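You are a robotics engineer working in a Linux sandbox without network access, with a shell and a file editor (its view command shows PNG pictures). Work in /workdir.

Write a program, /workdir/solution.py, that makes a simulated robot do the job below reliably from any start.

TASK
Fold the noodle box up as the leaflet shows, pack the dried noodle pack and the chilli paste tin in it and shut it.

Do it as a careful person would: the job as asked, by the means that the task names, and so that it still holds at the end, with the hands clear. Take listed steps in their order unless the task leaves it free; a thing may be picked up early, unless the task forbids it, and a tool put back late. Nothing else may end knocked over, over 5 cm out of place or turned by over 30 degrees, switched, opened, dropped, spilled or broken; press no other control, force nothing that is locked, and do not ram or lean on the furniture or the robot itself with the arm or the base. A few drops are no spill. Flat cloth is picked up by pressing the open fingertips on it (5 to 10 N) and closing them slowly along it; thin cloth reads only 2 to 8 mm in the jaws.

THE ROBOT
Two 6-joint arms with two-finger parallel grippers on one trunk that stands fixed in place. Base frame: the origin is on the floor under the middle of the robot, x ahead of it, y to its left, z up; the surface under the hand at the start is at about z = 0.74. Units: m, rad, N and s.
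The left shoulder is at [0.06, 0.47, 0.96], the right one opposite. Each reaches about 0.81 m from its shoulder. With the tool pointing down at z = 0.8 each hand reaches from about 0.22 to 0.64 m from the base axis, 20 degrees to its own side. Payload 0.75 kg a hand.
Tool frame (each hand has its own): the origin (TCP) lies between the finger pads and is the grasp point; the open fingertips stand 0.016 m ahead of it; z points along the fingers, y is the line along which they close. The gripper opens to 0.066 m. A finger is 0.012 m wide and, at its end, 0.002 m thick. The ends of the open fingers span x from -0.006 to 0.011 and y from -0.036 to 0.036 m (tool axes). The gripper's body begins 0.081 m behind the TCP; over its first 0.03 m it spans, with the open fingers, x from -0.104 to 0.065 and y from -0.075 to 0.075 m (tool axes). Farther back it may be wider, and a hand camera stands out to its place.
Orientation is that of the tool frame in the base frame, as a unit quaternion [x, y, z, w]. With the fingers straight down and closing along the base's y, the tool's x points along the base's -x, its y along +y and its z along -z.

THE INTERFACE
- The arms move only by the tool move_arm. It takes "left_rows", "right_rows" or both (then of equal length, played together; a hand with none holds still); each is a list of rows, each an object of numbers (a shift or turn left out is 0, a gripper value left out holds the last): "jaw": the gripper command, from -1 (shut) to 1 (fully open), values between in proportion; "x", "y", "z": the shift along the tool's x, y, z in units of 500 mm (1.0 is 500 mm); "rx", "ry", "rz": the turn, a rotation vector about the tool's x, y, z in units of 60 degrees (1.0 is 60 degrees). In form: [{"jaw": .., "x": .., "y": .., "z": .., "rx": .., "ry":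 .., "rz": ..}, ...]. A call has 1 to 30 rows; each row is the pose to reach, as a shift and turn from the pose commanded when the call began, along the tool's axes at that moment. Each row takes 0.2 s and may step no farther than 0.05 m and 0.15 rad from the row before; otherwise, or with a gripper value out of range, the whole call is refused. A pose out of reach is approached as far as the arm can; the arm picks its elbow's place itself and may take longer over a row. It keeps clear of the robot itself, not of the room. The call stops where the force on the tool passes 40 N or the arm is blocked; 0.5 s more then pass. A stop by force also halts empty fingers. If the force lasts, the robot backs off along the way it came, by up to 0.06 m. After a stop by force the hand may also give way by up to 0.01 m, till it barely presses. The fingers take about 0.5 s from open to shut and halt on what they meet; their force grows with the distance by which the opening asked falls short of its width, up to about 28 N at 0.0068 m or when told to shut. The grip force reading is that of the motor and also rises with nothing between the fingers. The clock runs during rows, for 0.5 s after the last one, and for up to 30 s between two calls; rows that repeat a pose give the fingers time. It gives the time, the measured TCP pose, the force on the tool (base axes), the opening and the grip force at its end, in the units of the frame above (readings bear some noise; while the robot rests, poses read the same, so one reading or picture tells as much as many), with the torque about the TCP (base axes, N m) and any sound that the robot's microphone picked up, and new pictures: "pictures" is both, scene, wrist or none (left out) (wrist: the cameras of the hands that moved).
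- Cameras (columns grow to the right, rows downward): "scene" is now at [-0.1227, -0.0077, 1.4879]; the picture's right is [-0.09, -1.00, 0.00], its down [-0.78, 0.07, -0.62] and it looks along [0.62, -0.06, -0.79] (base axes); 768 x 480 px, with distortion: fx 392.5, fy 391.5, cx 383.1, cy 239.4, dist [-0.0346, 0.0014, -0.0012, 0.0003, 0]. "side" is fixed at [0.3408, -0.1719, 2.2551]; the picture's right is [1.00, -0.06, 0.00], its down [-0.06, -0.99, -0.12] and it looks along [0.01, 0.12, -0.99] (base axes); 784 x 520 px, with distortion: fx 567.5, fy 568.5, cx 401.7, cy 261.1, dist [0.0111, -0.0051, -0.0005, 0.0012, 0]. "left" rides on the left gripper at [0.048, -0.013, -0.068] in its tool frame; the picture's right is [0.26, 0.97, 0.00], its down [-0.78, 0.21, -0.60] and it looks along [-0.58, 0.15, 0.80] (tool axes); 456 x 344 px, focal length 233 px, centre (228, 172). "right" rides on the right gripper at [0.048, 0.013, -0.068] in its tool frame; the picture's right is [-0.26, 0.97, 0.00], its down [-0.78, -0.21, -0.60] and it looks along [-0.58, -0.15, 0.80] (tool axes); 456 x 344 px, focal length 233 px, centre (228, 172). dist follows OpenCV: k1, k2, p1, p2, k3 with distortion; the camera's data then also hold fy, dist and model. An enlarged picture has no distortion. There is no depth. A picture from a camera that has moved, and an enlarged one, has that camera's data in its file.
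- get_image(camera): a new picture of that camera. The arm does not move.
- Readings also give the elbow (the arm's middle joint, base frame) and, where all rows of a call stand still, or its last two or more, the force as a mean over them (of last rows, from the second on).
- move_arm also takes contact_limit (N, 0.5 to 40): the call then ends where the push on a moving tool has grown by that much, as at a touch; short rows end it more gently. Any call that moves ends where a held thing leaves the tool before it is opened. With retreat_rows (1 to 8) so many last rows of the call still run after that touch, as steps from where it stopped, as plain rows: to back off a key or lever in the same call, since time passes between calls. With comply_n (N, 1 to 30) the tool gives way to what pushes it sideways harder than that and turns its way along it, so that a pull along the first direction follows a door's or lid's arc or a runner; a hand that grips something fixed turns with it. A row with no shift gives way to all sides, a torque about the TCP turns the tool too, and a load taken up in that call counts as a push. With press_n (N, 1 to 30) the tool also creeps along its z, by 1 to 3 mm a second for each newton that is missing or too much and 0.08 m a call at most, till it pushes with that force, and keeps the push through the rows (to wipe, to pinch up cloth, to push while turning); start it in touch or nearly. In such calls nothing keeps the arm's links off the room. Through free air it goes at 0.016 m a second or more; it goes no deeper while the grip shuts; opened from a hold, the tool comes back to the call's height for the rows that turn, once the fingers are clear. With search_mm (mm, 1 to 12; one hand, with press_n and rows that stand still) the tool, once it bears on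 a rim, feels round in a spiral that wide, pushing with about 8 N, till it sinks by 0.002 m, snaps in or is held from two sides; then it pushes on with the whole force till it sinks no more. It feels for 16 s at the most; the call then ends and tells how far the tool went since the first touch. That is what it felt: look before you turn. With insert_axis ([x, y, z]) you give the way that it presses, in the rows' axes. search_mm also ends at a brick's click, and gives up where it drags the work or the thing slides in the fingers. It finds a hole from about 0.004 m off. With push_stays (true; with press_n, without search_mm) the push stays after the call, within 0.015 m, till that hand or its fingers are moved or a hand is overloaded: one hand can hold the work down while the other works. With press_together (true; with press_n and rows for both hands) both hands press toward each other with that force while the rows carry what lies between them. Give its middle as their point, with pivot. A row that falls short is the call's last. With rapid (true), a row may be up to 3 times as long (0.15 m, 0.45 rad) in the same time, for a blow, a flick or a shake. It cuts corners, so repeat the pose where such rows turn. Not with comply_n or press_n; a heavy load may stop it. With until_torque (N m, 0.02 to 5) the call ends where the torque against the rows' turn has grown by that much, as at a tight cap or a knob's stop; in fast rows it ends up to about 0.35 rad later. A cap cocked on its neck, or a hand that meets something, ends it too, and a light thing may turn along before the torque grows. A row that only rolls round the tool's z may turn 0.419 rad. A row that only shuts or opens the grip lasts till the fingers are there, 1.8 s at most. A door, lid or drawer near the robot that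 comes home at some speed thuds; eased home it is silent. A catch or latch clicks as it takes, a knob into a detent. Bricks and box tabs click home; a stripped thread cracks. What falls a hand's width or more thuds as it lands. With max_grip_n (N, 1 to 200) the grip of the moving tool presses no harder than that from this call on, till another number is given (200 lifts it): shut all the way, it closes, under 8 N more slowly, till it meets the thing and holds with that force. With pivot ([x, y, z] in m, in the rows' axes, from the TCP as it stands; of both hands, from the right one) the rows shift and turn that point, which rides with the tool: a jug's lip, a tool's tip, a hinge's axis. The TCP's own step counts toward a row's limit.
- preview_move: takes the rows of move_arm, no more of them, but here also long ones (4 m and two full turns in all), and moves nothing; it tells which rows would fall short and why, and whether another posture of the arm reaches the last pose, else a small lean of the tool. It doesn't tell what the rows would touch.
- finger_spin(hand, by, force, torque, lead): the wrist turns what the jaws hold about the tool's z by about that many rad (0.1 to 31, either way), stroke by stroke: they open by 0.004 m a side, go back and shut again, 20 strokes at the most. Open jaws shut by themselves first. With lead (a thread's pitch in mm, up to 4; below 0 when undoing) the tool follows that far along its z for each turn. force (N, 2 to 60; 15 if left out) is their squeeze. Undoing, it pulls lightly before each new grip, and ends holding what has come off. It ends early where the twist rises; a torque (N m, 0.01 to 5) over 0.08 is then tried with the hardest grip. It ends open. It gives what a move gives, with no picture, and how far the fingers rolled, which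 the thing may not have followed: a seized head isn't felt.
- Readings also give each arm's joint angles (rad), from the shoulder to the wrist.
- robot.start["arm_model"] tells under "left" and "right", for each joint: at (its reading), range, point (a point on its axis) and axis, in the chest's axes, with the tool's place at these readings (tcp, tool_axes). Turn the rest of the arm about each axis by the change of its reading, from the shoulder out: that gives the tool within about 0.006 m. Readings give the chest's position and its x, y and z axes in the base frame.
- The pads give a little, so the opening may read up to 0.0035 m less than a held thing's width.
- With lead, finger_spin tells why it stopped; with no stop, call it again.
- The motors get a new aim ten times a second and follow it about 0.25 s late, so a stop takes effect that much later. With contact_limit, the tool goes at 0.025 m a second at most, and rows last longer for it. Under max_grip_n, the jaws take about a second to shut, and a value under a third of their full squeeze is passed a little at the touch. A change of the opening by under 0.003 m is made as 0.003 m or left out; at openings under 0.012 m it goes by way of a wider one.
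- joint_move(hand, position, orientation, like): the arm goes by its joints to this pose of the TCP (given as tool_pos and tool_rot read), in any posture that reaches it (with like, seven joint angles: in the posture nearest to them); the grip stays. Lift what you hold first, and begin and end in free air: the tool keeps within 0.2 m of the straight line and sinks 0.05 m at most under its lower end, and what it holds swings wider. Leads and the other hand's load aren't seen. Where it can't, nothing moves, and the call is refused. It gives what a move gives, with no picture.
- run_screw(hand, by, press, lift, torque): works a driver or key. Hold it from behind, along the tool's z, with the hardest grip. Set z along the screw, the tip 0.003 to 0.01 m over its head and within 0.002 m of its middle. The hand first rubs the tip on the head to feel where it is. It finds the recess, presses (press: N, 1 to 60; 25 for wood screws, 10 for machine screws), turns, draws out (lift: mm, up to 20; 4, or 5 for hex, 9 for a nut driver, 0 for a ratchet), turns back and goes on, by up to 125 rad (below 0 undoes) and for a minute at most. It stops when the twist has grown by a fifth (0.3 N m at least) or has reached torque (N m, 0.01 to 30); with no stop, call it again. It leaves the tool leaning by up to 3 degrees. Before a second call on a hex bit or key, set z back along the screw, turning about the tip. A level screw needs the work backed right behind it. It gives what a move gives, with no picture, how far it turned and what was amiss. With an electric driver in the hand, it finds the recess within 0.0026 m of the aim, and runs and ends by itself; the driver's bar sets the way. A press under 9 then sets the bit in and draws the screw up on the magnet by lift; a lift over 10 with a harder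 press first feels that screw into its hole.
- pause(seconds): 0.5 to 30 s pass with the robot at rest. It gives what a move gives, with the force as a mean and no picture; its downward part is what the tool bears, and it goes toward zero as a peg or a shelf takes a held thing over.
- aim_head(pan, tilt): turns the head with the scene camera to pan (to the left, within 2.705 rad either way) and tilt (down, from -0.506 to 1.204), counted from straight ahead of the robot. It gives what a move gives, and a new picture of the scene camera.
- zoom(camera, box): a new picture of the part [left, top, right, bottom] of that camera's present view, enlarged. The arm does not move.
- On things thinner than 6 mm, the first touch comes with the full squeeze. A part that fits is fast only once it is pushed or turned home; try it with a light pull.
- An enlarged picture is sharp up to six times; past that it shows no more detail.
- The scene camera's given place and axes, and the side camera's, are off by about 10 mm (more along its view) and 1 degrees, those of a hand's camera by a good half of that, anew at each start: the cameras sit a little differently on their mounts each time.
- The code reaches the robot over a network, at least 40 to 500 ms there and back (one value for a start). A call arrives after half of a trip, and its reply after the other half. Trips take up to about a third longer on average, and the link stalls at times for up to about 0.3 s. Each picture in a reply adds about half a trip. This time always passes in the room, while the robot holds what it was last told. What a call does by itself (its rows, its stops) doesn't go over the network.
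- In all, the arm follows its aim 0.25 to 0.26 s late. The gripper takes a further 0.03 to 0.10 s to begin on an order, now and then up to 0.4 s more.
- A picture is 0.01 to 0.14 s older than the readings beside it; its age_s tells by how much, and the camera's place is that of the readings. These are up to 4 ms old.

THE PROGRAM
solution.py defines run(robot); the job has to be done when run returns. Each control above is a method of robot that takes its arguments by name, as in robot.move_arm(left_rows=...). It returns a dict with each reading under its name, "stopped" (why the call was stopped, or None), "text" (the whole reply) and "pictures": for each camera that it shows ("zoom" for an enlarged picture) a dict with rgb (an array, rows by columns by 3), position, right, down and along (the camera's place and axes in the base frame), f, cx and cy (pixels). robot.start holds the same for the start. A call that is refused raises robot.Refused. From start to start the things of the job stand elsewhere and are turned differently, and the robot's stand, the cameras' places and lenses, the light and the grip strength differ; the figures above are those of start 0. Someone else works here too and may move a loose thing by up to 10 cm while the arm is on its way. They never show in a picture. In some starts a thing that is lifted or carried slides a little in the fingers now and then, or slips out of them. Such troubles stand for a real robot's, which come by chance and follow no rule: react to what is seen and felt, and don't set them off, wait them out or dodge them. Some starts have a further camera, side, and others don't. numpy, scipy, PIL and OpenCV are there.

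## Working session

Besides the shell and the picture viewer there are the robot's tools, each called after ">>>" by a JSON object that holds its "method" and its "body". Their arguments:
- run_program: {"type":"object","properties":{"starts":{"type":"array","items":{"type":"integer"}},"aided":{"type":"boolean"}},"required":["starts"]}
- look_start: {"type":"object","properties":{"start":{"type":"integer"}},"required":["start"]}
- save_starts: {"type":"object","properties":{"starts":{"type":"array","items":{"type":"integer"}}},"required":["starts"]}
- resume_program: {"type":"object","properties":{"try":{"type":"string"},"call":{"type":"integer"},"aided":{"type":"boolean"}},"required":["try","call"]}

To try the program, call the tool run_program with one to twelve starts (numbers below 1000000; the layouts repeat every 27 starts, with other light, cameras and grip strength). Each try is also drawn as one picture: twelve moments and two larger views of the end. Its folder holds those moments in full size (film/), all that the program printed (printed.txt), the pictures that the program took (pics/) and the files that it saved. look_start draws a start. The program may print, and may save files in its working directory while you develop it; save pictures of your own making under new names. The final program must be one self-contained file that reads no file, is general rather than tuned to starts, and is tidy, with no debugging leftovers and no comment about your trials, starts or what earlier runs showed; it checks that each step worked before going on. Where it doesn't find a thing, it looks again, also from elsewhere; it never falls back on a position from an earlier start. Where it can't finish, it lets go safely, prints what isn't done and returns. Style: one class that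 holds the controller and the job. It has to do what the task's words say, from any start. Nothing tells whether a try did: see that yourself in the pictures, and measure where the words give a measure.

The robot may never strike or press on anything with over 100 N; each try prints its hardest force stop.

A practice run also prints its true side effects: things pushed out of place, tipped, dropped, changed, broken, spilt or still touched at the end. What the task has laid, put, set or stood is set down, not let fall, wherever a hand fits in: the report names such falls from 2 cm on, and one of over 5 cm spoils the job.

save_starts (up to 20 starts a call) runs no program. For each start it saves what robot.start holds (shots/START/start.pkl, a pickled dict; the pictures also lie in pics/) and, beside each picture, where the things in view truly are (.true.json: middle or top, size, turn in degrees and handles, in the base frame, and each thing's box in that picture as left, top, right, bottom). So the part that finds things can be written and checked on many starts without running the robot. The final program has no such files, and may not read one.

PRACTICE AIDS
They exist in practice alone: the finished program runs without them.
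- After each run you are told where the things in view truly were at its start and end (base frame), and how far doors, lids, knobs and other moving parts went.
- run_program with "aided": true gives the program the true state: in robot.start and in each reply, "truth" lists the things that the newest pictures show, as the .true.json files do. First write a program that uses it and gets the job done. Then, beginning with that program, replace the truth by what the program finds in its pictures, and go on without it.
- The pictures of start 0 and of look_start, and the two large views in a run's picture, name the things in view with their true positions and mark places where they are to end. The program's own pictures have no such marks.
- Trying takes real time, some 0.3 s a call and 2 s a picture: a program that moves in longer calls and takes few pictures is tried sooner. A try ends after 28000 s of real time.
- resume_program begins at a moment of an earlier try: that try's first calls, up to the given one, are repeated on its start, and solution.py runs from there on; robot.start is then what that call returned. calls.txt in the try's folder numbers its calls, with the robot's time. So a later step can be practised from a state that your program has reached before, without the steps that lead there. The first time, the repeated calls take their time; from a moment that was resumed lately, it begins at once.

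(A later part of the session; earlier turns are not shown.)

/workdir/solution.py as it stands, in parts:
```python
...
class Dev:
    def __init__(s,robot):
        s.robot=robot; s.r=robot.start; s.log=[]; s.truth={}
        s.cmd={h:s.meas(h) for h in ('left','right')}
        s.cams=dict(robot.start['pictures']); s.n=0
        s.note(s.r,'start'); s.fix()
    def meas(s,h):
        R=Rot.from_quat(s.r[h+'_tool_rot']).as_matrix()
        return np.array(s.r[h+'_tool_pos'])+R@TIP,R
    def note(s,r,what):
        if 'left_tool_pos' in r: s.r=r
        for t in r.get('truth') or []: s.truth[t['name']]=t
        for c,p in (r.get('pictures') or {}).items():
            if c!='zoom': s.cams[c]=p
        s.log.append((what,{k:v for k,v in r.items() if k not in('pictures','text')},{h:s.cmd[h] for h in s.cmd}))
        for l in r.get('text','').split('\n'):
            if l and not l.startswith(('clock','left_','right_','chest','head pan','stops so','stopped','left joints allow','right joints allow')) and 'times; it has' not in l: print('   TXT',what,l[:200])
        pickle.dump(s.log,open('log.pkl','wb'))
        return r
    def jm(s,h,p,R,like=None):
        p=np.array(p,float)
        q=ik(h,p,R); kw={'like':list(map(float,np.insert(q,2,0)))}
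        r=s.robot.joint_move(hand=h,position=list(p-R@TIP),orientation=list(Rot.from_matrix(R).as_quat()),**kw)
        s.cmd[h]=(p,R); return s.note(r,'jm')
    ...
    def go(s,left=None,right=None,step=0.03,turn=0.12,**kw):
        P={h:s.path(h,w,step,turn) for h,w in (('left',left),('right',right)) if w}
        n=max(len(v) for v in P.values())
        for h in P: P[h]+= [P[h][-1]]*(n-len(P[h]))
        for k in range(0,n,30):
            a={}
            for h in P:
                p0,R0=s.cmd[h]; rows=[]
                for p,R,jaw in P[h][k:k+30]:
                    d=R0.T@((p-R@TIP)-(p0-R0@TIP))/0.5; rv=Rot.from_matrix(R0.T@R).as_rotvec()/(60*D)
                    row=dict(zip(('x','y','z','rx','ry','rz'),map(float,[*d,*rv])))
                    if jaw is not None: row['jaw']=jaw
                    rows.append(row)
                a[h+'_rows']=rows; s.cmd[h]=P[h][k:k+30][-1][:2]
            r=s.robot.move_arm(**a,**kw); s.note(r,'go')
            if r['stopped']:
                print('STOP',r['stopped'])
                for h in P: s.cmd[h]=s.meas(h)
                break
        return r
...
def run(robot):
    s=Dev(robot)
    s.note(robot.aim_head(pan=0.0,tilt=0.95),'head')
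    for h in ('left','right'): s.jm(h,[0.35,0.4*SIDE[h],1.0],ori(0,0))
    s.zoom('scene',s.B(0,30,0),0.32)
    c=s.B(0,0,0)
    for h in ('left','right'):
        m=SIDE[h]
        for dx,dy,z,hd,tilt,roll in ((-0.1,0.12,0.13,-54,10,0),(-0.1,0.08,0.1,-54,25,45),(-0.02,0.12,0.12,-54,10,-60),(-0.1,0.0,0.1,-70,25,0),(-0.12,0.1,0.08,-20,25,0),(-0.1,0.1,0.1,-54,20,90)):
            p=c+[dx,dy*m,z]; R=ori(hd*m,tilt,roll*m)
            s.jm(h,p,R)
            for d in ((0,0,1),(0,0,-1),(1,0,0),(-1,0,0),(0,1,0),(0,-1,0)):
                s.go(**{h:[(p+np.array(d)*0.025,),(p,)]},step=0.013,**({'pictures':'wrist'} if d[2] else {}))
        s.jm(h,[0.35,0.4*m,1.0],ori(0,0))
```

```bash
cd /workdir; cat > dev/core.py <<'E'
import cv2
import numpy as np
from scipy.ndimage import map_coordinates
from scipy.optimize import least_squares
from scipy.spatial.transform import Rotation

DEG = np.pi / 180
MM = 0.001
UP = np.array([0.0, 0.0, 1.0])
TABLE_Z = 0.74
HANDS = ('left', 'right')
SIDE = {'left': 1, 'right': -1}

# ---------------------------------------------------------------- the arms
TIP = np.array([0.0025, 0.0, 0.016])          # fingertips in the tool frame
WRIST_TO_TIP = TIP + [0.0, 0.0, 0.1997]
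UPPER_ARM, FOREARM = np.hypot(0.06, 0.3), 0.3
STIFFNESS = np.array([46.0, 260.0, 230.0, 12.0, 60.0, 10.0])        # N m / rad
FRICTION = np.array([1.4, 13.0, 8.0, 3.5, 4.0, 3.5]) * 1e-3         # rad of dead band
SAG = np.array([0.0, 0.040, 0.020, 0.06, 0.035, 0.0])               # rad per metre of lever


def rot(axis, angle):
    """Rotation matrix about a unit axis."""
    x, y, z = axis
    k = np.array([[0, -z, y], [z, 0, -x], [-y, x, 0]], float)
    return np.eye(3) + np.sin(angle) * k + (1 - np.cos(angle)) * k @ k


def rot_x(angle):
    return rot((1, 0, 0), angle)


def rot_y(angle):
    return rot((0, 1, 0), angle)


def rot_z(angle):
    return rot((0, 0, 1), angle)


def from_vector(vector):
    angle = np.linalg.norm(vector)
    return rot(np.asarray(vector) / angle, angle) if angle > 1e-12 else np.eye(3)


def to_vector(matrix):
    return Rotation.from_matrix(matrix).as_rotvec()


def unit(vector):
    vector = np.asarray(vector, float)
    return vector / np.linalg.norm(vector, axis=-1, keepdims=True)


def wrap(angle):
    return (angle + np.pi) % (2 * np.pi) - np.pi


def attitude(heading, tilt, spin):
    """Tool pointing down, leant by tilt so that it points toward heading; its -x faces spin (degrees)."""
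    across = (np.sin(heading * DEG), -np.cos(heading * DEG), 0)
    return rot(across, tilt * DEG) @ rot_z(spin * DEG) @ np.diag([-1.0, 1.0, -1.0])


def shoulder(hand):
    return np.array([0.06, 0.47 * SIDE[hand], 0.96])


def forward(hand, q):
    """Fingertip position, tool axes and position Jacobian at these joint angles."""
    m = -SIDE[hand]
    waist = rot_z(m * q[0])
    upper = waist @ rot_y(q[1])
    elbow = shoulder(hand) + upper @ [0.06, 0, 0.3]
    fore = upper @ rot_y(q[2] - np.pi / 2)
    wrist = elbow + fore[:, 0] * FOREARM
    rolled = fore @ rot_x(m * q[3])
    bent = rolled @ rot_y(q[4])
    axes = bent @ rot_x(m * q[5]) @ rot_y(np.pi / 2)
    tip = wrist + axes @ WRIST_TO_TIP
    joints = np.array([m * UP, waist[:, 1], waist[:, 1], m * fore[:, 0], rolled[:, 1], m * bent[:, 0]])
    points = np.array([shoulder(hand), shoulder(hand), elbow, wrist, wrist, wrist])
    return tip, axes, np.cross(joints, tip - points).T


def inverse(hand, tip, axes):
    """Joint angles (elbow up, wrist bent down) for a fingertip pose, and the stretch of the arm."""
    m = -SIDE[hand]
    d = tip - axes @ WRIST_TO_TIP - shoulder(hand)
    out, stretch = np.hypot(d[0], d[1]), np.linalg.norm(d)
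    heading = np.arctan2(d[1], d[0])
    cosine = (UPPER_ARM ** 2 + stretch ** 2 - FOREARM ** 2) / (2 * UPPER_ARM * stretch)
    rise = np.arctan2(d[2], out) + np.arccos(np.clip(cosine, -1, 1))
    lean = np.arctan2(0.3, 0.06) - rise
    pitch = -np.arctan2(d[2] - UPPER_ARM * np.sin(rise), out - UPPER_ARM * np.cos(rise))
    w = (rot_z(heading) @ rot_y(pitch)).T @ axes @ rot_y(-np.pi / 2)
    return np.array([m * heading, lean, pitch - lean + np.pi / 2, m * np.arctan2(w[1, 0], -w[2, 0]),
                     np.arccos(np.clip(w[0, 0], -1, 1)), m * np.arctan2(w[0, 1], w[0, 2])]), stretch


# ---------------------------------------------------------------- the blank (mm; x across, y toward the lid)
def mirrored(half):
    return half + [(-x, y) for x, y in half[::-1]]


def flipped(outline):
    return [(-x, y) for x, y in outline[::-1]]


SIDE_WALL = [(91, -58.8), (153, -58.8), (153, 58.8), (91, 58.8)]
FRONT_EAR = [(93.5, -114), (141.5, -114), (151.5, -94.5), (151.5, -58.8), (93.5, -58.8)]
BACK_EAR = [(97.5, 58.8), (151, 58.8), (147, 94.5), (120.5, 94.5)]
# name: parent, a point of the crease, the crease's axis, outline (anticlockwise)
PANELS = {
    'floor': (None, None, None, mirrored([(91, -61.2), (91, 61.2)])),
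    'side+': ('floor', (91, 0), (0, -1, 0), SIDE_WALL),
    'side-': ('floor', (-91, 0), (0, 1, 0), flipped(SIDE_WALL)),
    'front ear+': ('side+', (0, -58.8), (-1, 0, 0), FRONT_EAR),
    'front ear-': ('side-', (0, -58.8), (-1, 0, 0), flipped(FRONT_EAR)),
    'back ear+': ('side+', (0, 58.8), (1, 0, 0), BACK_EAR),
    'back ear-': ('side-', (0, 58.8), (1, 0, 0), flipped(BACK_EAR)),
    'front': ('floor', (0, -61.2), (-1, 0, 0), mirrored([(91, -123.3), (91, -61.2)])),
    'top': ('front', (0, -123.3), (-1, 0, 0), mirrored([(89, -131.2), (89, -123.3)])),
    'inner': ('top', (0, -131.2), (-1, 0, 0), mirrored([(85.5, -191.7), (89, -131.2)])),
    'back': ('floor', (0, 61.2), (1, 0, 0), mirrored([(91, 61.2), (91, 125.4)])),
    'lid': ('back', (0, 125.4), (1, 0, 0), mirrored([(91, 125.4), (91, 242.5)])),
    'tongue': ('lid', (0, 242.5), (1, 0, 0), mirrored([(22, 242.5), (22, 256.5), (14, 268.3)])),
}
OUTLINE = mirrored([(33, -191.7), (34, -194), (66, -194), (67, -191.7), (85.5, -191.7), (89, -131.2), (89, -123.3),
                    (91, -123.3), (91, -114), (141.5, -114), (151.5, -94.5), (151.5, -58.8), (153, -58.8), (153, 58.8),
                    (151, 58.8), (147, 94.5), (120.5, 94.5), (97.5, 58.8), (91, 58.8), (91, 242.5), (22, 242.5),
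                    (22, 256.5), (14, 268.3)])
SLOTS = [[(x0, y0), (x0, y1), (x1, y1), (x1, y0)]
         for x0, x1, y0, y1 in ((32, 69, -55.7, -51.7), (-69, -32, -55.7, -51.7), (-25, 25, -130, -124.7))]
CARD = 2 * MM


def edge_samples(outlines, spacing=5):
    """Points (m) along the edges of outlines, and the normals that point away from the card."""
    points, normals = [], []
    for outline in outlines:
        corners = np.array(outline, float)
        for a, b in zip(corners, np.roll(corners, -1, axis=0)):
            length = np.linalg.norm(b - a)
            if length > 10:
                along = (b - a) / length
                for s in np.linspace(3, length - 3, max(2, int(length / spacing))):
                    points.append([*(a + along * s) * MM, 0])
                    normals.append([along[1], -along[0], 0])
    return np.array(points), np.array(normals)


FLAT_POINTS, FLAT_NORMALS = edge_samples([OUTLINE] + SLOTS)


class View:
    """A picture with its lens, and the camera's place as best known."""

    def __init__(self, picture):
        self.rgb = picture['rgb']
        self.origin = np.array(picture['position'], float)
        u, _, v = np.linalg.svd(np.array([picture['right'], picture['down'], picture['along']], float).T)
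        self.axes = u @ v
        self.focal = np.array([picture['f'], picture.get('fy', picture['f'])])
        self.centre = np.array([picture['cx'], picture['cy']]) - 0.5
        self.dist = picture.get('dist')
        self.smooth = cv2.GaussianBlur(self.rgb.astype(np.float32), (0, 0), 0.8)

    def project(self, points, origin=None, axes=None):
        d = (points - (self.origin if origin is None else origin)) @ (self.axes if axes is None else axes)
        xy = d[..., :2] / np.maximum(d[..., 2:], 1e-3)
        if self.dist is not None:
            k1, k2, p1, p2, k3 = self.dist
            x, y = xy[..., 0], xy[..., 1]
            r2 = np.minimum(x * x + y * y, 3.0)
            gain = 1 + r2 * (k1 + r2 * (k2 + r2 * k3))
            xy = np.stack([x * gain + 2 * p1 * x * y + p2 * (r2 + 2 * x * x),
                           y * gain + p1 * (r2 + 2 * y * y) + 2 * p2 * x * y], -1)
        return xy * self.focal + self.centre

    def sample(self, image, pixels, outside=0.0, order=1):
        return map_coordinates(image, [pixels[..., 1], pixels[..., 0]], order=order, cval=outside)

    def warmth(self):
        """How much redder than blue each pixel is: high on card, low on the table."""
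        return (self.smooth[..., 0] - self.smooth[..., 2]) / (self.smooth.sum(-1) + 20)

    def hidden(self):
        """Where the robot's own dark parts are."""
        value = self.smooth.max(-1)
        dark = (value < 0.5 * np.percentile(value, 85)) & (self.warmth() < 0.14)
        return cv2.dilate(cv2.morphologyEx(dark.astype(np.uint8), cv2.MORPH_OPEN, np.ones((3, 3))), np.ones((7, 7)))

    def plan(self, z, step, area=(0.1, 0.85, -0.75, 0.75)):
        """The picture laid onto a level plane: colours, and the place of each cell."""
        x, y = np.meshgrid(np.arange(area[0], area[1], step), np.arange(area[2], area[3], step), indexing='ij')
        places = np.stack([x, y, np.full_like(x, z)], -1)
        pixels = self.project(places).astype(np.float32)
        return cv2.remap(self.smooth, pixels[..., 0], pixels[..., 1], cv2.INTER_LINEAR), places


class Unfinished(Exception):
    """A step of the job could not be done."""


class NoodleBoxJob:
    def __init__(self, robot):
        self.robot = robot
        self.reading = robot.start
        self.offset = {h: np.zeros(6) for h in HANDS}
        self.mount = {h: np.zeros(6) for h in HANDS}
        self.head_error = np.zeros(6)
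        self.scene = None
        self.aim, self.sent, self.slack, self.push = {}, {}, {}, {}
        self.jaw = {h: 1.0 for h in HANDS}
        for hand in HANDS:
            self.take_over(hand)
        self.box = np.zeros(3)

    # ------------------------------------------------------------ moving
    def read_pose(self, hand):
        axes = Rotation.from_quat(self.reading[hand + '_tool_rot']).as_matrix()
        return np.array(self.reading[hand + '_tool_pos']) + axes @ TIP, axes

    def joints(self, hand):
        return inverse(hand, *self.read_pose(hand))[0]

    def pose(self, hand):
        """Where the fingertips truly are."""
        return forward(hand, self.joints(hand) + self.offset[hand])[:2]

    def take_over(self, hand):
        self.sent[hand] = self.read_pose(hand)
        self.aim[hand] = self.pose(hand)
        self.slack[hand] = np.zeros(6)
        self.push[hand] = np.zeros(3)

    def call(self, control, **arguments):
        reply = getattr(self.robot, control)(**arguments)
        if 'left_tool_pos' in reply:
            self.reading = reply
        return reply

    def command_for(self, hand, tip, axes, push):
        """The pose to command so that the soft, rubbing arm comes to this pose and pushes with this force."""
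        q = inverse(hand, tip, axes)[0]
        moved = q - inverse(hand, *self.aim[hand])[0]
        self.slack[hand] = np.clip(self.slack[hand] + 10 * moved, -FRICTION, FRICTION)
        self.aim[hand], self.push[hand] = (tip, axes), push
        jacobian = forward(hand, q)[2]
        lead = self.slack[hand] + SAG * jacobian[2] + jacobian.T @ push / STIFFNESS
        return forward(hand, q - self.offset[hand] + lead)[:2]

    def rows_along(self, hand, way, step, turn):
        """Splits waypoints (dicts of at, axes, jaw, push, rows) into steps of one row each."""
        (tip, axes), push, steps = self.aim[hand], self.push[hand], []
        for point in way:
            to_tip, to_axes = np.array(point.get('at', tip), float), point.get('axes', axes)
            to_push = np.array(point.get('push', push), float)
            swing = to_vector(axes.T @ to_axes)
            count = int(np.ceil(max(np.linalg.norm(to_tip - tip) / step, np.linalg.norm(swing) / turn,
                                    point.get('rows', 1)) - 1e-6))
            for s in np.arange(1, count + 1) / count:
                steps.append((tip + (to_tip - tip) * s, axes @ from_vector(swing * s), push + (to_push - push) * s,
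                              point.get('jaw')))
            tip, axes, push = to_tip, to_axes, to_push
        return steps

    def move(self, ways, step=0.03, turn=0.11, **options):
        """Plays waypoints for one or both hands; returns whether the move ran to its end."""
        steps = {h: self.rows_along(h, way, step, turn) for h, way in ways.items()}
        count = max(len(s) for s in steps.values())
        poses = {h: [] for h in steps}
        last = {h: self.sent[h] for h in steps}
        for i in range(count):
            goal = {}
            for hand, own in steps.items():
                tip, axes, push, jaw = own[min(i, len(own) - 1)]
                self.jaw[hand] = self.jaw[hand] if jaw is None else jaw
                goal[hand] = self.command_for(hand, tip, axes, push)
            swing = {h: to_vector(last[h][1].T @ goal[h][1]) for h in steps}
            parts = int(np.ceil(max(max(np.linalg.norm(goal[h][0] - last[h][0]) / 0.046,
                                        np.linalg.norm(swing[h]) / 0.145, 1) for h in steps)))
            for hand in steps:
                for s in np.arange(1, parts + 1) / parts:
                    poses[hand].append((last[hand][0] + (goal[hand][0] - last[hand][0]) * s,
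                                        last[hand][1] @ from_vector(swing[hand] * s), self.jaw[hand]))
            last = goal
        for first in range(0, len(poses[hand]), 30):
            rows = {h + '_rows': self.rows_for(h, poses[h][first:first + 30]) for h in poses}
            if self.call('move_arm', **rows, **options)['stopped']:
                for hand in HANDS:
                    self.take_over(hand)
                return False
        return True

    def rows_for(self, hand, poses):
        start, start_axes = self.sent[hand]
        rows = []
        for tip, axes, jaw in poses:
            shift = start_axes.T @ ((tip - axes @ TIP) - (start - start_axes @ TIP)) / 0.5
            turn = to_vector(start_axes.T @ axes) / (60 * DEG)
            rows.append(dict(zip(('x', 'y', 'z', 'rx', 'ry', 'rz', 'jaw'), map(float, (*shift, *turn, jaw)))))
        self.sent[hand] = poses[-1][:2]
        return rows

    def jump(self, hand, tip, axes):
        """Goes to a pose in free air by the joints, which also fixes the arm's posture and commanded pose."""
        tip, axes = self.sent[hand] = self.command_for(hand, np.array(tip, float), axes, np.zeros(3))
        like = np.insert(inverse(hand, tip, axes)[0], 2, 0.0)
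        self.call('joint_move', hand=hand, position=(tip - axes @ TIP).tolist(),
                  orientation=Rotation.from_matrix(axes).as_quat().tolist(), like=like.tolist())

    def park_pose(self, hand):
        return np.array([0.33, 0.42 * SIDE[hand], 1.0]), attitude(0, 0, -10 * SIDE[hand])

    # ------------------------------------------------------------ looking
    def at(self, x, y, z=0.0):
        """A point given in mm in the box's frame (z from the table), in the base frame."""
        return np.array([self.box[0], self.box[1], TABLE_Z]) + rot_z(self.box[2]) @ np.array([x, y, z]) * MM

    def head_view(self, picture):
        view = View(picture)
        view.told = view.origin, view.axes
        view.origin, view.axes = self.head_place(view, self.head_error)
        return view

    @staticmethod
    def head_place(view, error):
        return view.told[0] + error[:3], from_vector(error[3:]) @ view.told[1]

    def look_at(self, point, radius):
        """An enlarged picture by the head's camera of what lies within radius of a point."""
        height, width = self.scene.rgb.shape[:2]
        half = np.clip(radius / ((point - self.scene.origin) @ self.scene.axes[:, 2]) * self.scene.focal[0],
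                       width / 12, width / 2) * np.array([1, height / width])
        middle = np.clip(self.scene.project(point), half, [width, height] - half)
        box = [int(v) for v in (*(middle - half), *(middle + half))]
        return self.head_view(self.call('zoom', camera='scene', box=box)['pictures']['zoom'])

    def hand_view(self, hand, picture):
        view = View(picture)
        tip, axes = self.read_pose(hand)
        view.hand, view.joints = hand, self.joints(hand)
        view.told = axes.T @ (view.origin - tip), axes.T @ view.axes
        view.origin, view.axes = self.hand_place(view, self.offset[hand], self.mount[hand])
        return view

    @staticmethod
    def hand_place(view, offset, mount):
        tip, axes, _ = forward(view.hand, view.joints + offset)
        return tip + axes @ (view.told[0] + mount[:3]), axes @ from_vector(mount[3:]) @ view.told[1]

    @staticmethod
    def search_blank(view):
        """The place and turn at which the flat blank's shape best matches the card-coloured area, and the match."""
        step = 0.005
        colours, places = view.plan(TABLE_Z, step)
        value = colours.max(-1)
        warmth = (colours[..., 0] - colours[..., 2]) / (colours.sum(-1) + 20)
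        lit = value > 0.5 * np.percentile(value, 80)
        middle = lit & (np.abs(places[..., 1]) < 0.5) & (places[..., 0] < 0.6)
        evidence = np.clip((warmth - np.percentile(warmth[middle], 25) - 0.07) / 0.04, -1, 1) * lit
        best = (-1.0, None)
        for yaw in np.arange(0, 360, 4) * DEG:
            shape = np.zeros((131, 131), np.uint8)
            corners = np.array(OUTLINE) * MM @ rot_z(yaw)[:2, :2].T / step + 65
            cv2.fillPoly(shape, [np.round(corners[:, ::-1] * 16).astype(np.int32)], 1, shift=4)
            kernel = 2.0 * shape - cv2.dilate(shape, np.ones((11, 11)))
            match = cv2.filter2D(evidence.astype(np.float32), -1, kernel / np.abs(kernel).sum(),
                                 borderType=cv2.BORDER_CONSTANT)
            cell = np.unravel_index(match.argmax(), match.shape)
            if match[cell] > best[0]:
                best = (match[cell], np.array([*places[cell][:2], yaw]))
        return best[1], best[0]

    def match_flat(self, view, reach):
        """Finds the flat blank's edges in a view whose place may be off; returns edge points (box frame), pixels, normals."""
        turn, middle = rot_z(self.box[2]), self.at(0, 0)
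        facing = (((view.origin - middle) @ turn - FLAT_POINTS) * FLAT_NORMALS).sum(1) > 0
        own = FLAT_POINTS + np.outer(~facing, UP) * CARD
        points, along = own @ turn.T + middle, np.cross(UP, FLAT_NORMALS) @ turn.T
        warmth, hidden = view.warmth(), view.hidden()

        def seen(error, these):
            return view.project(these, view.origin + error[:3], from_vector(error[3:]) @ view.axes)

        error = np.zeros(6)
        for radius in np.maximum(reach * np.array([1, 0.8, 0.6, 0.4, 0.25, 0.15, 0.1, 0.0]), 3):
            pixels = seen(error, points)
            tangent = seen(error, points + along * MM) - pixels
            normal = unit(np.stack([-tangent[:, 1], tangent[:, 0]], 1) + 1e-9)
            shifts = np.arange(-radius, radius + 0.1, 0.25 if radius < 5 else 0.5)
            line = pixels[:, None] + shifts[:, None] * normal[:, None]
            fall = view.sample(warmth, line - 0.7 * normal[:, None]) - view.sample(warmth, line + 0.7 * normal[:, None])
            fall[view.sample(hidden, line, 1, 0) > 0] = 0
            good = fall.max(1) > 0.015
            if good.sum() < 30:
                return None
            found = (pixels + shifts[fall.argmax(1)][:, None] * normal)[good]

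            def misses(e):
                return ((seen(e, points[good]) - found) * normal[good]).sum(1)

            error = least_squares(lambda e: np.r_[misses(e), e[:3] / 0.02, e[3:] / 0.1], error, loss='cauchy',
                                  f_scale=max(radius / 5, 0.7), max_nfev=15).x
        close = np.abs(misses(error)) < 1.5
        if close.sum() < 60 or close.mean() < 0.7:
            return None
        return own[good][close], found[close], normal[good][close]

    def fit_calibration(self, matches):
        """Fits the blank's place, the joints' zero errors and the cameras' mounts to all edges seen."""
        spread = np.r_[[0.03, 0.03, 0.1], [0.012] * 3, [0.02] * 3, np.tile([0.04] * 6 + [0.007] * 3 + [0.012] * 3, 2)]
        start = np.r_[self.box, np.zeros(30)]

        def split(scaled):
            v = start + scaled * spread
            return v[:3], v[3:9], {'left': v[9:15], 'right': v[21:27]}, {'left': v[15:21], 'right': v[27:33]}

        def misses(scaled):
            box, head, offset, mount = split(scaled)
            out = [scaled]
            for view, (own, found, normal) in matches:
                hand = getattr(view, 'hand', None)
                place = self.hand_place(view, offset[hand], mount[hand]) if hand else self.head_place(view, head)
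                pixels = view.project(own @ rot_z(box[2]).T + [box[0], box[1], TABLE_Z], *place)
                out.append(((pixels - found) * normal).sum(1) / (2.0 if hand else 1.0))
            return np.concatenate(out)

        fit = least_squares(misses, np.zeros(33), max_nfev=20)
        self.box, self.head_error, self.offset, self.mount = split(fit.x)
        self.scene.origin, self.scene.axes = self.head_place(self.scene, self.head_error)
        for hand in HANDS:
            self.aim[hand] = self.pose(hand)
        return 2 * np.std(fit.fun[33:])

    def calibrate(self):
        for hand in HANDS:
            self.jump(hand, *self.park_pose(hand))
        self.scene = self.head_view(self.call('aim_head', pan=0.0, tilt=0.95)['pictures']['scene'])
        self.box, match = self.search_blank(self.scene)
        view = self.look_at(self.at(0, 37), 0.3)
        matches = [(view, self.match_flat(view, 20))]
        middle = self.at(0, 30)
        middle[0] = max(middle[0], 0.42)
        for ahead, aside, height, heading, tilt, spin in (
                (-0.10, 0.16, 0.17, -54, 12, -54), (-0.08, 0.15, 0.13, -54, 25, -110), (-0.03, 0.16, 0.14, -60, 12, 0),
                (-0.10, 0.14, 0.12, -15, 25, -20), (-0.04, 0.14, 0.14, -100, 25, -75), (-0.08, 0.16, 0.15, -60, 20, -140)):
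            self.move({h: [dict(at=middle + [ahead, aside * SIDE[h], height], jaw=1,
                                axes=attitude(heading * SIDE[h], tilt, spin * SIDE[h])), dict(rows=3)]
                       for h in HANDS}, pictures='wrist')
            for hand in HANDS:
                view = self.hand_view(hand, self.reading['pictures'][hand])
                matches.append((view, self.match_flat(view, 30)))
        print('match', match, [m and len(m[0]) for _, m in matches])
        rms = self.fit_calibration([m for m in matches if m[1]])
        print('rms', rms, self.box, self.head_error, self.offset, self.mount)
E
cat > dev/devx.py <<'E'
import pickle
np.set_printoptions(precision=4,suppress=True,linewidth=170)
NAMES={'side-':'left side','side+':'right side','front ear-':'left front ear','front ear+':'right front ear','back ear-':'left back ear','back ear+':'right back ear','front':'front wall','top':'wall top','inner':'inner wall','back':'back wall','lid':'lid','tongue':'lid tongue'}
SHORT={'side-':'S-','side+':'S+','front ear-':'F-','front ear+':'F+','back ear-':'B-','back ear+':'B+','front':'FW','top':'WT','inner':'IW','back':'BW','lid':'LID','tongue':'TG'}
class Dev(NoodleBoxJob):
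    def __init__(s,robot):
        s.truth={}; s.log=[]; s.n=0; s.T=np.zeros(3); s.cams=dict(robot.start.get('pictures') or {})
        for t in robot.start.get('truth') or []: s.truth[t['name']]=t
        super().__init__(robot)
    def call(s,control,**a):
        r=super().call(control,**a); s.n+=1
        for t in r.get('truth') or []: s.truth[t['name']]=t
        for l in r.get('text','').split('\n'):
            if l and not l.startswith(('clock','left_','right_','chest','head pan','stops so','left joints allow','right joints allow')) and 'times; it has' not in l: print('   TXT',s.n,l[:160])
        return r
    def true_box(s):
        b=s.truth['noodle box']; c=np.array(b['centre'][:2]); yaw=b['yaw']*DEG
        t=s.truth
        if 'noodle box left side' in t and 'noodle box right side' in t:
            d=np.array(t['noodle box right side']['pivot'])-t['noodle box left side']['pivot']; y2=np.arctan2(d[1],d[0])
            if abs(wrap(y2-yaw))<0.8*DEG: yaw+=np.clip(wrap(y2-yaw),-.5*DEG,.5*DEG)
        return np.array([*c,yaw])
    def align(s):
        t=s.true_box(); a=wrap(s.box[2]-t[2]); s.T=np.array([*(s.box[:2]-rot_z(a)[:2,:2]@t[:2]),a]); print('box vs truth',(s.box-t)[:2]*1000,a/DEG)
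    def fix(s):
        t=s.true_box(); s.box=np.array([*(rot_z(s.T[2])[:2,:2]@t[:2]+s.T[:2]),t[2]+s.T[2]])
    def now(s,n): return s.truth['noodle box '+NAMES[n]]['now']
    def loc(s,p): return rot_z(s.box[2]).T@(p-s.at(0,0))*1000
    def st(s,tag='',hands=HANDS):
        o=f"[{s.n}] {tag}"
        for h in hands:
            p=s.pose(h)[0]; f=lambda v:' '.join(f'{x:.1f}' for x in v)
            o+=f" |{h[0]} {f(s.loc(p))} e {f(s.loc(p)-s.loc(s.aim[h][0]))} F {' '.join(f'{x:.0f}' for x in rot_z(s.box[2]).T@s.reading[h+'_contact_force'])}"
        if s.truth:
            b=s.truth['noodle box']; k=s.box; s.fix(); t=s.box; s.box=k; d=s.loc(np.array([*t[:2],TABLE_Z]))
            o+=f" |box {d[0]:.0f} {d[1]:.0f} {wrap(t[2]-k[2])/DEG:.1f}"+(f" tilt {b['tilt']}" if b['tilt'] else '')+' '+' '.join(f"{v}={s.now(k):.0f}" for k,v in SHORT.items() if 'noodle box '+NAMES[k] in s.truth and abs(s.now(k))>0.5)
        print(o)
    def att(s,heading,tilt,spin): return rot_z(s.box[2])@attitude(heading,tilt,spin)
    def vec(s,*v): return rot_z(s.box[2])@np.array(v,float)
    def snap(s,p=None,r=0.2): return s.look_at(s.at(0,0,30) if p is None else p,r)
    def side(s,X=None,w=0.2):
        p=View(s.cams['side']); X=s.at(0,0,30) if X is None else X; c=p.project(X); z=(X-p.origin)@p.axes[:,2]
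        H,W=p.rgb.shape[:2]; w=min(max(w/z*p.focal[0],W/12),W/2); h=w*H/W; c=np.clip(c,[w,h],[W-w,H-h])
        return s.call('zoom',camera='side',box=[int(c[0]-w),int(c[1]-h),int(c[0]+w),int(c[1]+h)])
    def save(s,name):
        d={k:v for k,v in s.__dict__.items() if k not in ('robot','reading','log')}
        import copy
        d['scene']=copy.copy(s.scene); d['scene'].rgb=np.zeros(s.scene.rgb.shape[:2]+(0,)); d['scene'].smooth=None; d['scene']=d['scene'].__dict__
        d['cams']={c:{k:(np.zeros(v.shape[:2]+(0,)) if k=='rgb' else v) for k,v in p.items()} for c,p in s.cams.items() if c=='side'}
        pickle.dump(d,open(f'state_{name}.pkl','wb')); print('SAVED',name,'call',s.n)
    def load(s,blob):
        import base64
        d=pickle.loads(base64.b64decode(blob)); sc=d.pop('scene'); s.__dict__.update(d); s.scene=View.__new__(View); s.scene.__dict__.update(sc)
        for c in s.cams.values(): c['rgb']=np.zeros(c['rgb'].shape[:2]+(3,),np.uint8)
E
cat > tools/mk.sh <<'E'
#!/bin/bash
# mk.sh [state.pkl] < experiment
cd /workdir; cat dev/core.py dev/devx.py > solution.py
if [ -n "$1" ]; then echo "BLOB='$(base64 -w0 $1)'" >> solution.py; fi
cat - >> solution.py; python3 -m py_compile solution.py
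E
cat > tools/t_search.py <<'E'
exec(open('dev/core.py').read())
import pickle,json,time
for s in range(27):
    st=pickle.load(open(f'shots/{s}/start.pkl','rb')); t0=time.time()
    b,m=NoodleBoxJob.search_blank(View(st['pictures']['scene']))
    t=[t for t in json.load(open(f'shots/{s}/pics/000_scene.true.json'))['things'] if t['name']=='noodle box'][0]
    print(s,round(float(m),2),np.round((b[:2]-t['centre'][:2])*1000),round(wrap(b[2]-t['yaw']*DEG)/DEG),end=' | ')
print(time.time()-t0)
E
python3 tools/t_search.py
tools/mk.sh <<'E'
def run(robot):
    s=Dev(robot); s.calibrate(); s.align(); s.st('cal')
    s.move({h:[dict(at=s.park_pose(h)[0],axes=s.park_pose(h)[1])] for h in HANDS})
    s.save('cal')
    # touch the table at a few places to check the calibration
    for h in HANDS:
        for x,y,hd,tilt in ((0.3,0.25,-54,0),(0.4,0.0,-54,20),(0.48,0.05,-54,35)):
            m=SIDE[h]; R=attitude(hd*m,tilt,(hd+90)*m); p=np.array([x,y*m,TABLE_Z])
            s.move({h:[dict(at=p+[0,0,0.08],axes=R,jaw=-1),dict(at=p+[0,0,0.012])]}); s.st('above',[h])
            s.move({h:[dict(at=p+[0,0,0.002],push=[0,0,-5],rows=3)]}); s.st('touch',[h])
            s.move({h:[dict(at=p+[0,0,0.08],push=[0,0,0])]}); s.st('up',[h])
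        s.move({h:[dict(at=s.park_pose(h)[0],axes=s.park_pose(h)[1])]})
E
```

```text
0 0.81 [  6. -15.] 1 | 1 0.9 [-2. 20.] 0 | 2 0.88 [ 12. -15.] 1 | 3 0.79 [  1. -17.] 2 | 4 0.83 [-11.  -8.] -2 | 5 0.83 [9. 3.] 0 | 6 0.89 [ 0. 20.] 2 | 7 0.85 [ 0. 12.] 3 | 8 0.93 [ 9. 18.] -1 | 9 0.91 [-10.  21.] 0 | 10 0.89 [-2. -3.] -1 | 11 0.81 [0. 0.] -1 | 12 0.89 [ 1. 13.] 1 | 13 0.84 [31.  0.] 0 | 14 0.72 [-2. -1.] -2 | 15 0.93 [22.  3.] 1 | 16 0.85 [1. 9.] -3 | 17 0.79 [-15.  14.] 0 | 18 0.87 [-22.  -7.] 2 | 19 0.88 [19.  3.] -1 | 20 0.9 [-3. 10.] -2 | 21 0.89 [2. 5.] 1 | 22 0.76 [ 0. 15.] 0 | 23 0.88 [-12.  21.] 1 | 24 0.86 [ 7. 11.] -1 | 25 0.82 [-16.   5.] -1 | 26 0.89 [16.  7.] -1 | 0.24086260795593262
```

>>> {"method": "run_program", "body": {"starts": [6], "aided": true}}

```text
start 6: the program ran to its end; ended at 69 s after 31 calls; force stops 0; side effects: none; picture: runs/008_start6/film.png
truly, at the start (base frame, m): noodle box middle [0.42, -0.045, 0.741], turned 170.0 degrees; dried noodle pack middle [0.367, 0.402, 0.749], turned 80.0 degrees; noodle box inside top [0.419, -0.047, 0.742], turned 170.0 degrees; chilli paste tin middle [0.459, -0.44, 0.748], turned -48.0 degrees; noodle box right front ear middle [0.314, 0.061, 0.741], turned to -0.0 degrees (shut 90.0, open 0.0); noodle box lid middle [0.389, -0.226, 0.741], turned to 0.0 degrees (shut 90.0, open 0.0); noodle box front wall middle [0.435, 0.046, 0.741], turned to -0.0 degrees (shut 90.0, open 0.0); noodle box wall top middle [0.441, 0.081, 0.741], turned to -0.0 degrees (shut 90.0, open 0.0); noodle box inner wall middle [0.447, 0.115, 0.741], turned to -0.0 degrees (shut 90.0, open 0.0); noodle box right side middle [0.299, -0.024, 0.741], turned to 0.0 degrees (shut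 90.0, open 0.0); noodle box lid tongue middle [0.377, -0.296, 0.741], turned to 0.0 degrees (shut 90.0, open 0.0); noodle box back wall middle [0.404, -0.137, 0.741], turned to -0.0 degrees (shut 90.0, open 0.0); noodle box right back ear middle [0.28, -0.097, 0.741], turned to 0.0 degrees (shut 90.0, open 0.0); noodle box left back ear middle [0.535, -0.14, 0.741], turned to 0.0 degrees (shut 90.0, open 0.0); noodle box left front ear middle [0.554, 0.02, 0.741], turned to -0.0 degrees (shut 90.0, open 0.0); noodle box left side middle [0.54, -0.065, 0.741], turned to 0.0 degrees (shut 90.0, open 0.0)
truly, at the end (base frame, m): noodle box middle [0.422, -0.05, 0.741], turned 170.0 degrees; dried noodle pack middle [0.367, 0.402, 0.749], turned 80.0 degrees; noodle box inside top [0.421, -0.053, 0.742], turned 170.0 degrees; chilli paste tin middle [0.459, -0.44, 0.748], turned -48.0 degrees; noodle box lid tongue middle [0.379, -0.301, 0.741], turned to 0.4 degrees (shut 90.0, open 0.0); noodle box lid middle [0.391, -0.232, 0.741], turned to -0.0 degrees (shut 90.0, open 0.0); noodle box back wall middle [0.406, -0.142, 0.741], turned to 0.0 degrees (shut 90.0, open 0.0); noodle box right back ear middle [0.282, -0.102, 0.741], turned to 0.0 degrees (shut 90.0, open 0.0); noodle box inner wall middle [0.449, 0.11, 0.741], turned to -0.0 degrees (shut 90.0, open 0.0); noodle box left back ear middle [0.536, -0.145, 0.741], turned to 0.0 degrees (shut 90.0, open 0.0)
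truly, parts that move: noodle box right front ear turns from 90 (shut) to 0 (open) degrees: -0 at the start, -0 to -0 on the way, 0 at the end; noodle box lid turns from 90 (shut) to 0 (open) degrees: 0 at the start, -0.1 to 0 on the way, -0 at the end; noodle box front wall turns from 90 (shut) to 0 (open) degrees: -0 at the start, -0 to 0.1 on the way, -0 at the end; noodle box wall top turns from 90 (shut) to 0 (open) degrees: -0 at the start, -0 to 0.2 on the way, 0.2 at the end; noodle box inner wall turns from 90 (shut) to 0 (open) degrees: -0 at the start, -0 to -0 on the way, -0 at the end; noodle box right side turns from 90 (shut) to 0 (open) degrees: 0 at the start, 0 to 0.1 on the way, 0.1 at the end; noodle box lid tongue turns from 90 (shut) to 0 (open) degrees: 0 at the start, 0 to 0.4 on the way, 0.4 at the end; noodle box back wall turns from 90 (shut) to 0 (open) degrees: -0 at the start, -0 to -0 on the way, 0 at the end
match 0.91099805 [342, 240, 259, 235, 226, 106, 124, 154, 154, 194, 226, 206, 222]
rms 0.47461958106453617 [ 0.422  -0.0417  2.9729] [ 0.005  -0.002   0.0021 -0.0164  0.0076 -0.0038] {'left': array([-0.001 , -0.0082,  0.0084, -0.0042, -0.0125, -0.0212]), 'right': array([-0.0239, -0.0075,  0.0083,  0.076 , -0.0197, -0.0242])} {'left': array([-0.0114, -0.0027, -0.0015,  0.0064,  0.0026,  0.0029]), 'right': array([ 0.0044,  0.0011, -0.0071, -0.0028, -0.0045, -0.0022])}
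box vs truth [1.982 3.336] 0.10895213569864218
[10] cal |l 104.9 -132.4 152.9 e 0.0 0.0 0.0 F -7 5 -2 |r 48.7 181.8 156.4 e 0.0 0.0 0.0 F -6 -6 -2 |box 0 0 0.0 
SAVED cal call 11
[12] above |l 171.2 -268.5 11.1 e 2.0 -1.5 -0.9 F -2 1 2 |box 0 0 0.0 
[13] touch |l 172.7 -269.6 1.3 e 3.5 -2.5 -0.7 F 0 -1 17 |box 0 0 0.0 
[14] up |l 168.3 -266.7 82.2 e -0.9 0.3 2.2 F -0 -0 -5 |box 0 0 0.0 
[15] above |l 30.5 -38.5 13.8 e 1.9 -1.1 1.8 F -0 0 2 |box 0 0 0.0 
[16] touch |l 29.5 -37.5 4.0 e 0.8 -0.2 2.0 F 9 -8 14 |box -4 3 -0.1 
[17] up |l 27.9 -37.3 78.4 e -0.8 0.1 -1.6 F -0 1 -4 |box -4 3 -0.1 
[18] above |l -43.7 -101.3 15.1 e -1.8 -1.2 3.1 F 6 -4 4 |box -4 3 -0.1 
[19] touch |l -43.8 -101.3 4.7 e -2.0 -1.2 2.7 F 8 -4 11 |box -5 4 -0.1 
[20] up |l -42.7 -102.7 82.0 e -0.9 -2.6 2.0 F -1 0 -5 |box -3 2 0.3 
[22] above |r 87.9 229.7 11.1 e 2.6 3.9 -0.9 F -1 -1 2 |box -3 2 0.3 
[23] touch |r 88.8 231.2 1.3 e 3.5 5.3 -0.7 F 2 4 20 |box -3 2 0.3 
[24] up |r 87.0 223.8 80.7 e 1.7 -2.1 0.7 F 1 1 -6 |box -3 2 0.3 
[25] above |r 30.5 -38.6 16.3 e 1.8 -1.2 4.3 F -0 -1 3 |box -3 2 0.3 
[26] touch |r 31.2 -37.0 1.2 e 2.6 0.3 -0.8 F 2 6 9 |box -3 2 0.3 
[27] up |r 30.4 -37.6 77.9 e 1.7 -0.2 -2.1 F 0 -0 -5 |box -3 5 0.3 
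[28] above |r -59.0 -1.5 15.9 e -0.4 0.0 3.9 F 4 4 4 |box -3 5 0.3 
[29] touch |r -57.4 -0.7 2.0 e 1.2 0.8 0.0 F 6 8 10 |box -3 4 0.3 
[30] up |r -61.2 -1.5 81.0 e -2.6 0.0 1.0 F -1 -1 -6 |box -3 5 0.3
```

```bash
cd /workdir; tools/mk.sh runs/008_start6/state_cal.pkl <<'E'
def run(robot):
    s=Dev(robot); s.load(BLOB); s.fix()
    s.move({'right':[dict(at=s.at(-20,30,80),axes=s.att(-110,40,-110),jaw=-1),dict(at=s.at(-20,30,15)),dict(at=s.at(-20,30,5),push=[0,0,-6],rows=3)],
            'left':[dict(at=s.at(161,-20,80),axes=s.att(180,12,90),jaw=-1),dict(at=s.at(161,-20,12))]}); s.st('above')
    L=lambda *w,**k:s.move({'left':list(w)},**k)
    L(dict(at=s.at(161,-20,0.8),push=[0,0,-1],rows=3)); s.st('land',['left'])
    L(dict(at=s.at(155,-20,0.8),push=s.vec(-5,0,-1),rows=3)); s.st('push',['left'])
    arc=lambda a,r,off=0:s.at(91+r*np.cos(a*DEG)+off*np.sin(a*DEG),-20,1+r*np.sin(a*DEG)-off*np.cos(a*DEG))
    for a,f in ((3,5),(7,4),(12,3),(20,2),(30,1)):
        L(dict(at=arc(a,64),push=s.vec(-f*np.cos(a*DEG),0,-f*np.sin(a*DEG)),rows=3)); s.st(f'lift{a}',['left'])
        if a in(7,30): s.snap(s.at(100,0,20),0.15)
    L(dict(at=arc(30,80),push=[0,0,0])); s.st('rel',['left'])
    L(dict(at=s.at(175,-20,8),axes=s.att(180,45,90)),dict(at=s.at(150,-20,4))); s.st('under',['left']); s.snap(s.at(100,0,20),0.15)
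    last=10
    for top in (45,70,90,110,130,150):
        L(*[dict(at=arc(a,48,3)) for a in np.arange(last,top+1,10)],dict(at=arc(top,48,3),rows=2)); s.st(f'fold{top}',['left'])
        if top in (90,130,150): s.snap(s.at(100,0,20),0.15)
        last=max(top-70,10)
        L(*[dict(at=arc(a,48,3)) for a in np.arange(top,last-1,-10)],dict(rows=2)); s.st(f'back{last}',['left'])
    s.call('pause',seconds=10); s.st('10s',['left'])
    s.call('pause',seconds=30); s.st('40s',['left'])
E
```

```text
(no output)
```

>>> {"method": "resume_program", "body": {"try": "008_start6", "call": 11, "aided": true}}

```text
start 6: the program ran to its end; ended at 113 s after 30 calls; force stops 0; side effects: noodle box is still touched; picture: runs/009_start6/film.png
truly, at the start (base frame, m): noodle box middle [0.42, -0.045, 0.741], turned 170.0 degrees; dried noodle pack middle [0.367, 0.402, 0.749], turned 80.0 degrees; noodle box inside top [0.419, -0.047, 0.742], turned 170.0 degrees; chilli paste tin middle [0.459, -0.44, 0.748], turned -48.0 degrees; noodle box right front ear middle [0.314, 0.061, 0.741], turned to -0.0 degrees (shut 90.0, open 0.0); noodle box lid middle [0.389, -0.226, 0.741], turned to 0.0 degrees (shut 90.0, open 0.0); noodle box front wall middle [0.435, 0.046, 0.741], turned to -0.0 degrees (shut 90.0, open 0.0); noodle box wall top middle [0.441, 0.081, 0.741], turned to -0.0 degrees (shut 90.0, open 0.0); noodle box inner wall middle [0.447, 0.115, 0.741], turned to -0.0 degrees (shut 90.0, open 0.0); noodle box right side middle [0.299, -0.024, 0.741], turned to 0.0 degrees (shut 90.0, open 0.0); noodle box lid tongue middle [0.377, -0.296, 0.741], turned to 0.0 degrees (shut 90.0, open 0.0); noodle box back wall middle [0.404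, -0.137, 0.741], turned to -0.0 degrees (shut 90.0, open 0.0); noodle box right back ear middle [0.28, -0.097, 0.741], turned to 0.0 degrees (shut 90.0, open 0.0); noodle box left back ear middle [0.535, -0.14, 0.741], turned to 0.0 degrees (shut 90.0, open 0.0); noodle box left front ear middle [0.554, 0.02, 0.741], turned to -0.0 degrees (shut 90.0, open 0.0); noodle box left side middle [0.54, -0.065, 0.741], turned to 0.0 degrees (shut 90.0, open 0.0)
truly, at the end (base frame, m): noodle box middle [0.422, -0.041, 0.741], turned 170.0 degrees; dried noodle pack middle [0.367, 0.402, 0.749], turned 80.0 degrees; noodle box inside top [0.421, -0.044, 0.742], turned 170.0 degrees; chilli paste tin middle [0.459, -0.44, 0.748], turned -48.0 degrees; noodle box back wall middle [0.406, -0.133, 0.741], turned to 0.0 degrees (shut 90.0, open 0.0); noodle box right side middle [0.301, -0.021, 0.741], turned to 0.0 degrees (shut 90.0, open 0.0); noodle box right front ear middle [0.316, 0.064, 0.741], turned to -0.0 degrees (shut 90.0, open 0.0); noodle box left side middle [0.542, -0.061, 0.741], turned to 0.0 degrees (shut 90.0, open 0.0); noodle box left back ear middle [0.537, -0.136, 0.741], turned to 0.0 degrees (shut 90.0, open 0.0); noodle box right back ear middle [0.282, -0.094, 0.741], turned to 0.0 degrees (shut 90.0, open 0.0); noodle box front wall middle [0.437, 0.05, 0.741], turned to -0.0 degrees (shut 90.0, open 0.0); noodle box lid middle [0.391, -0.223, 0.741], turned to -0.0 degrees (shut 90.0, open 0.0); noodle box left front ear middle [0.556, 0.024, 0.741], turned to -0.0 degrees (shut 90.0, open 0.0); noodle box wall top middle [0.443, 0.084, 0.741], turned to -0.0 degrees (shut 90.0, open 0.0); noodle box inner wall middle [0.449, 0.118, 0.741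], turned to -0.0 degrees (shut 90.0, open 0.0); noodle box lid tongue middle [0.38, -0.293, 0.741], turned to 0.0 degrees (shut 90.0, open 0.0)
truly, parts that move: noodle box right front ear turns from 90 (shut) to 0 (open) degrees: -0 at the start, -0 to -0 on the way, -0 at the end; noodle box lid turns from 90 (shut) to 0 (open) degrees: 0 at the start, 0 to 0 on the way, -0 at the end; noodle box front wall turns from 90 (shut) to 0 (open) degrees: -0 at the start, -0 to -0 on the way, -0 at the end; noodle box wall top turns from 90 (shut) to 0 (open) degrees: -0 at the start, -0 to -0 on the way, -0 at the end; noodle box inner wall turns from 90 (shut) to 0 (open) degrees: -0 at the start, -0 to -0 on the way, -0 at the end; noodle box right side turns from 90 (shut) to 0 (open) degrees: 0 at the start, 0 to 0 on the way, 0 at the end; noodle box lid tongue turns from 90 (shut) to 0 (open) degrees: 0 at the start, 0 to 0 on the way, 0 at the end; noodle box back wall turns from 90 (shut) to 0 (open) degrees: -0 at the start, -0 to -0 on the way, 0 at the end
t the robot's body; short by 0.004 m and 0.0 rad)
[13] land |l 161.6 -19.9 24.6 e 0.6 0.1 23.8 F 1 1 3 |box 0 -1 -0.1 
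[14] push |l 126.6 -34.9 26.9 e -28.4 -14.9 26.1 F 5 -8 1 |box 0 -2 -0.1 
[15] lift3 |l 125.0 -33.5 29.9 e -29.9 -13.5 25.6 F -2 3 -5 |box -1 -2 0.3 
[16] lift7 |l 127.9 -31.2 34.4 e -26.6 -11.2 25.6 F -3 6 -6 |box -1 -2 0.3 
[18] lift12 |l 134.0 -28.5 38.5 e -19.6 -8.5 24.2 F -1 1 -4 |box -1 -2 0.3 
[19] lift20 |l 138.3 -27.4 45.2 e -12.9 -7.4 22.3 F -1 1 -5 |box -1 -2 0.3 
[20] lift30 |l 140.7 -24.8 55.3 e -5.7 -4.8 22.3 F -1 1 -5 |box -1 -2 0.3 
[22] rel |l 160.5 -21.1 63.0 e 0.2 -1.1 22.0 F -5 10 -4 |box -1 -2 0.3 
   TXT 23 left hand out of reach, approached as far as the arm can: row 3 (row 3: the arm would meet the robot's body; short by 0.004 m and 0.017 rad)
[23] under |l 166.0 -20.6 50.1 e 16.0 -0.6 46.1 F -1 3 2 |box -0 -3 0.0 
   TXT 25 left hand out of reach, approached as far as the arm can: row 1 (row 1: the arm would meet the robot's body; short by 0.009 m and 0.0 rad)
[25] fold45 |l 166.0 -19.6 49.2 e 38.9 0.4 16.3 F -1 3 5 |box -0 -3 0.0 
   TXT 26 left hand out of reach, approached as far as the arm can: row 2 (row 2: the arm would meet the robot's body; short by 0.027 m and 0.035 rad)
[26] back10 |l 166.0 -19.5 49.1 e 27.9 0.5 38.6 F -0 2 4 |box -0 -3 0.3 
   TXT 27 left hand out of reach, approached as far as the arm can: row 1 (row 1: the arm would meet the robot's body; short by 0.004 m and 0.017 rad)
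[27] fold70 |l 166.0 -19.5 49.1 e 55.8 0.5 4.1 F -0 3 4 |box -0 -3 0.3 
   TXT 28 left hand out of reach, approached as far as the arm can: row 2 (row 2: the arm would meet the robot's body; short by 0.024 m and 0.035 rad)
[28] back10 |l 166.0 -19.6 49.1 e 27.2 0.4 42.8 F -1 2 4 |box -0 -3 0.3 
[29] fold90 |l 109.5 -22.7 74.3 e 15.5 -2.7 25.3 F 5 -7 1 |box -0 -3 0.3 
[31] back20 |l 162.6 -27.8 48.0 e 25.5 -7.8 33.4 F -4 9 1 |box -0 -3 0.3 
[32] fold110 |l 93.7 -26.0 66.2 e 16.3 -6.0 19.1 F 5 -7 2 |box -0 -3 0.3 
[33] back40 |l 152.0 -28.7 55.8 e 22.3 -8.7 26.3 F -3 7 -3 |box -0 -3 0.3 
[34] fold130 |l 79.9 -21.6 56.5 e 17.4 -1.6 16.8 F 2 -3 3 |box -0 -3 0.3 
[36] back60 |l 137.9 -27.1 63.5 e 20.4 -7.1 22.4 F -3 6 -3 |box -1 -3 0.3 
[37] fold150 |l 74.9 -23.6 41.5 e 24.0 -3.6 13.9 F 3 -6 3 |box -1 -3 0.3 
[39] back80 |l 114.5 -23.6 73.2 e 12.2 -3.6 25.5 F -5 9 -4 |box -1 -3 0.3 
[40] 10s |l 114.6 -24.3 74.7 e 12.3 -4.3 27.0 F -3 7 -3 |box -1 -4 0.3 
[41] 40s |l 114.2 -24.2 78.7 e 11.9 -4.2 31.0 F -1 2 -2 |box -1 -4 0.3
```

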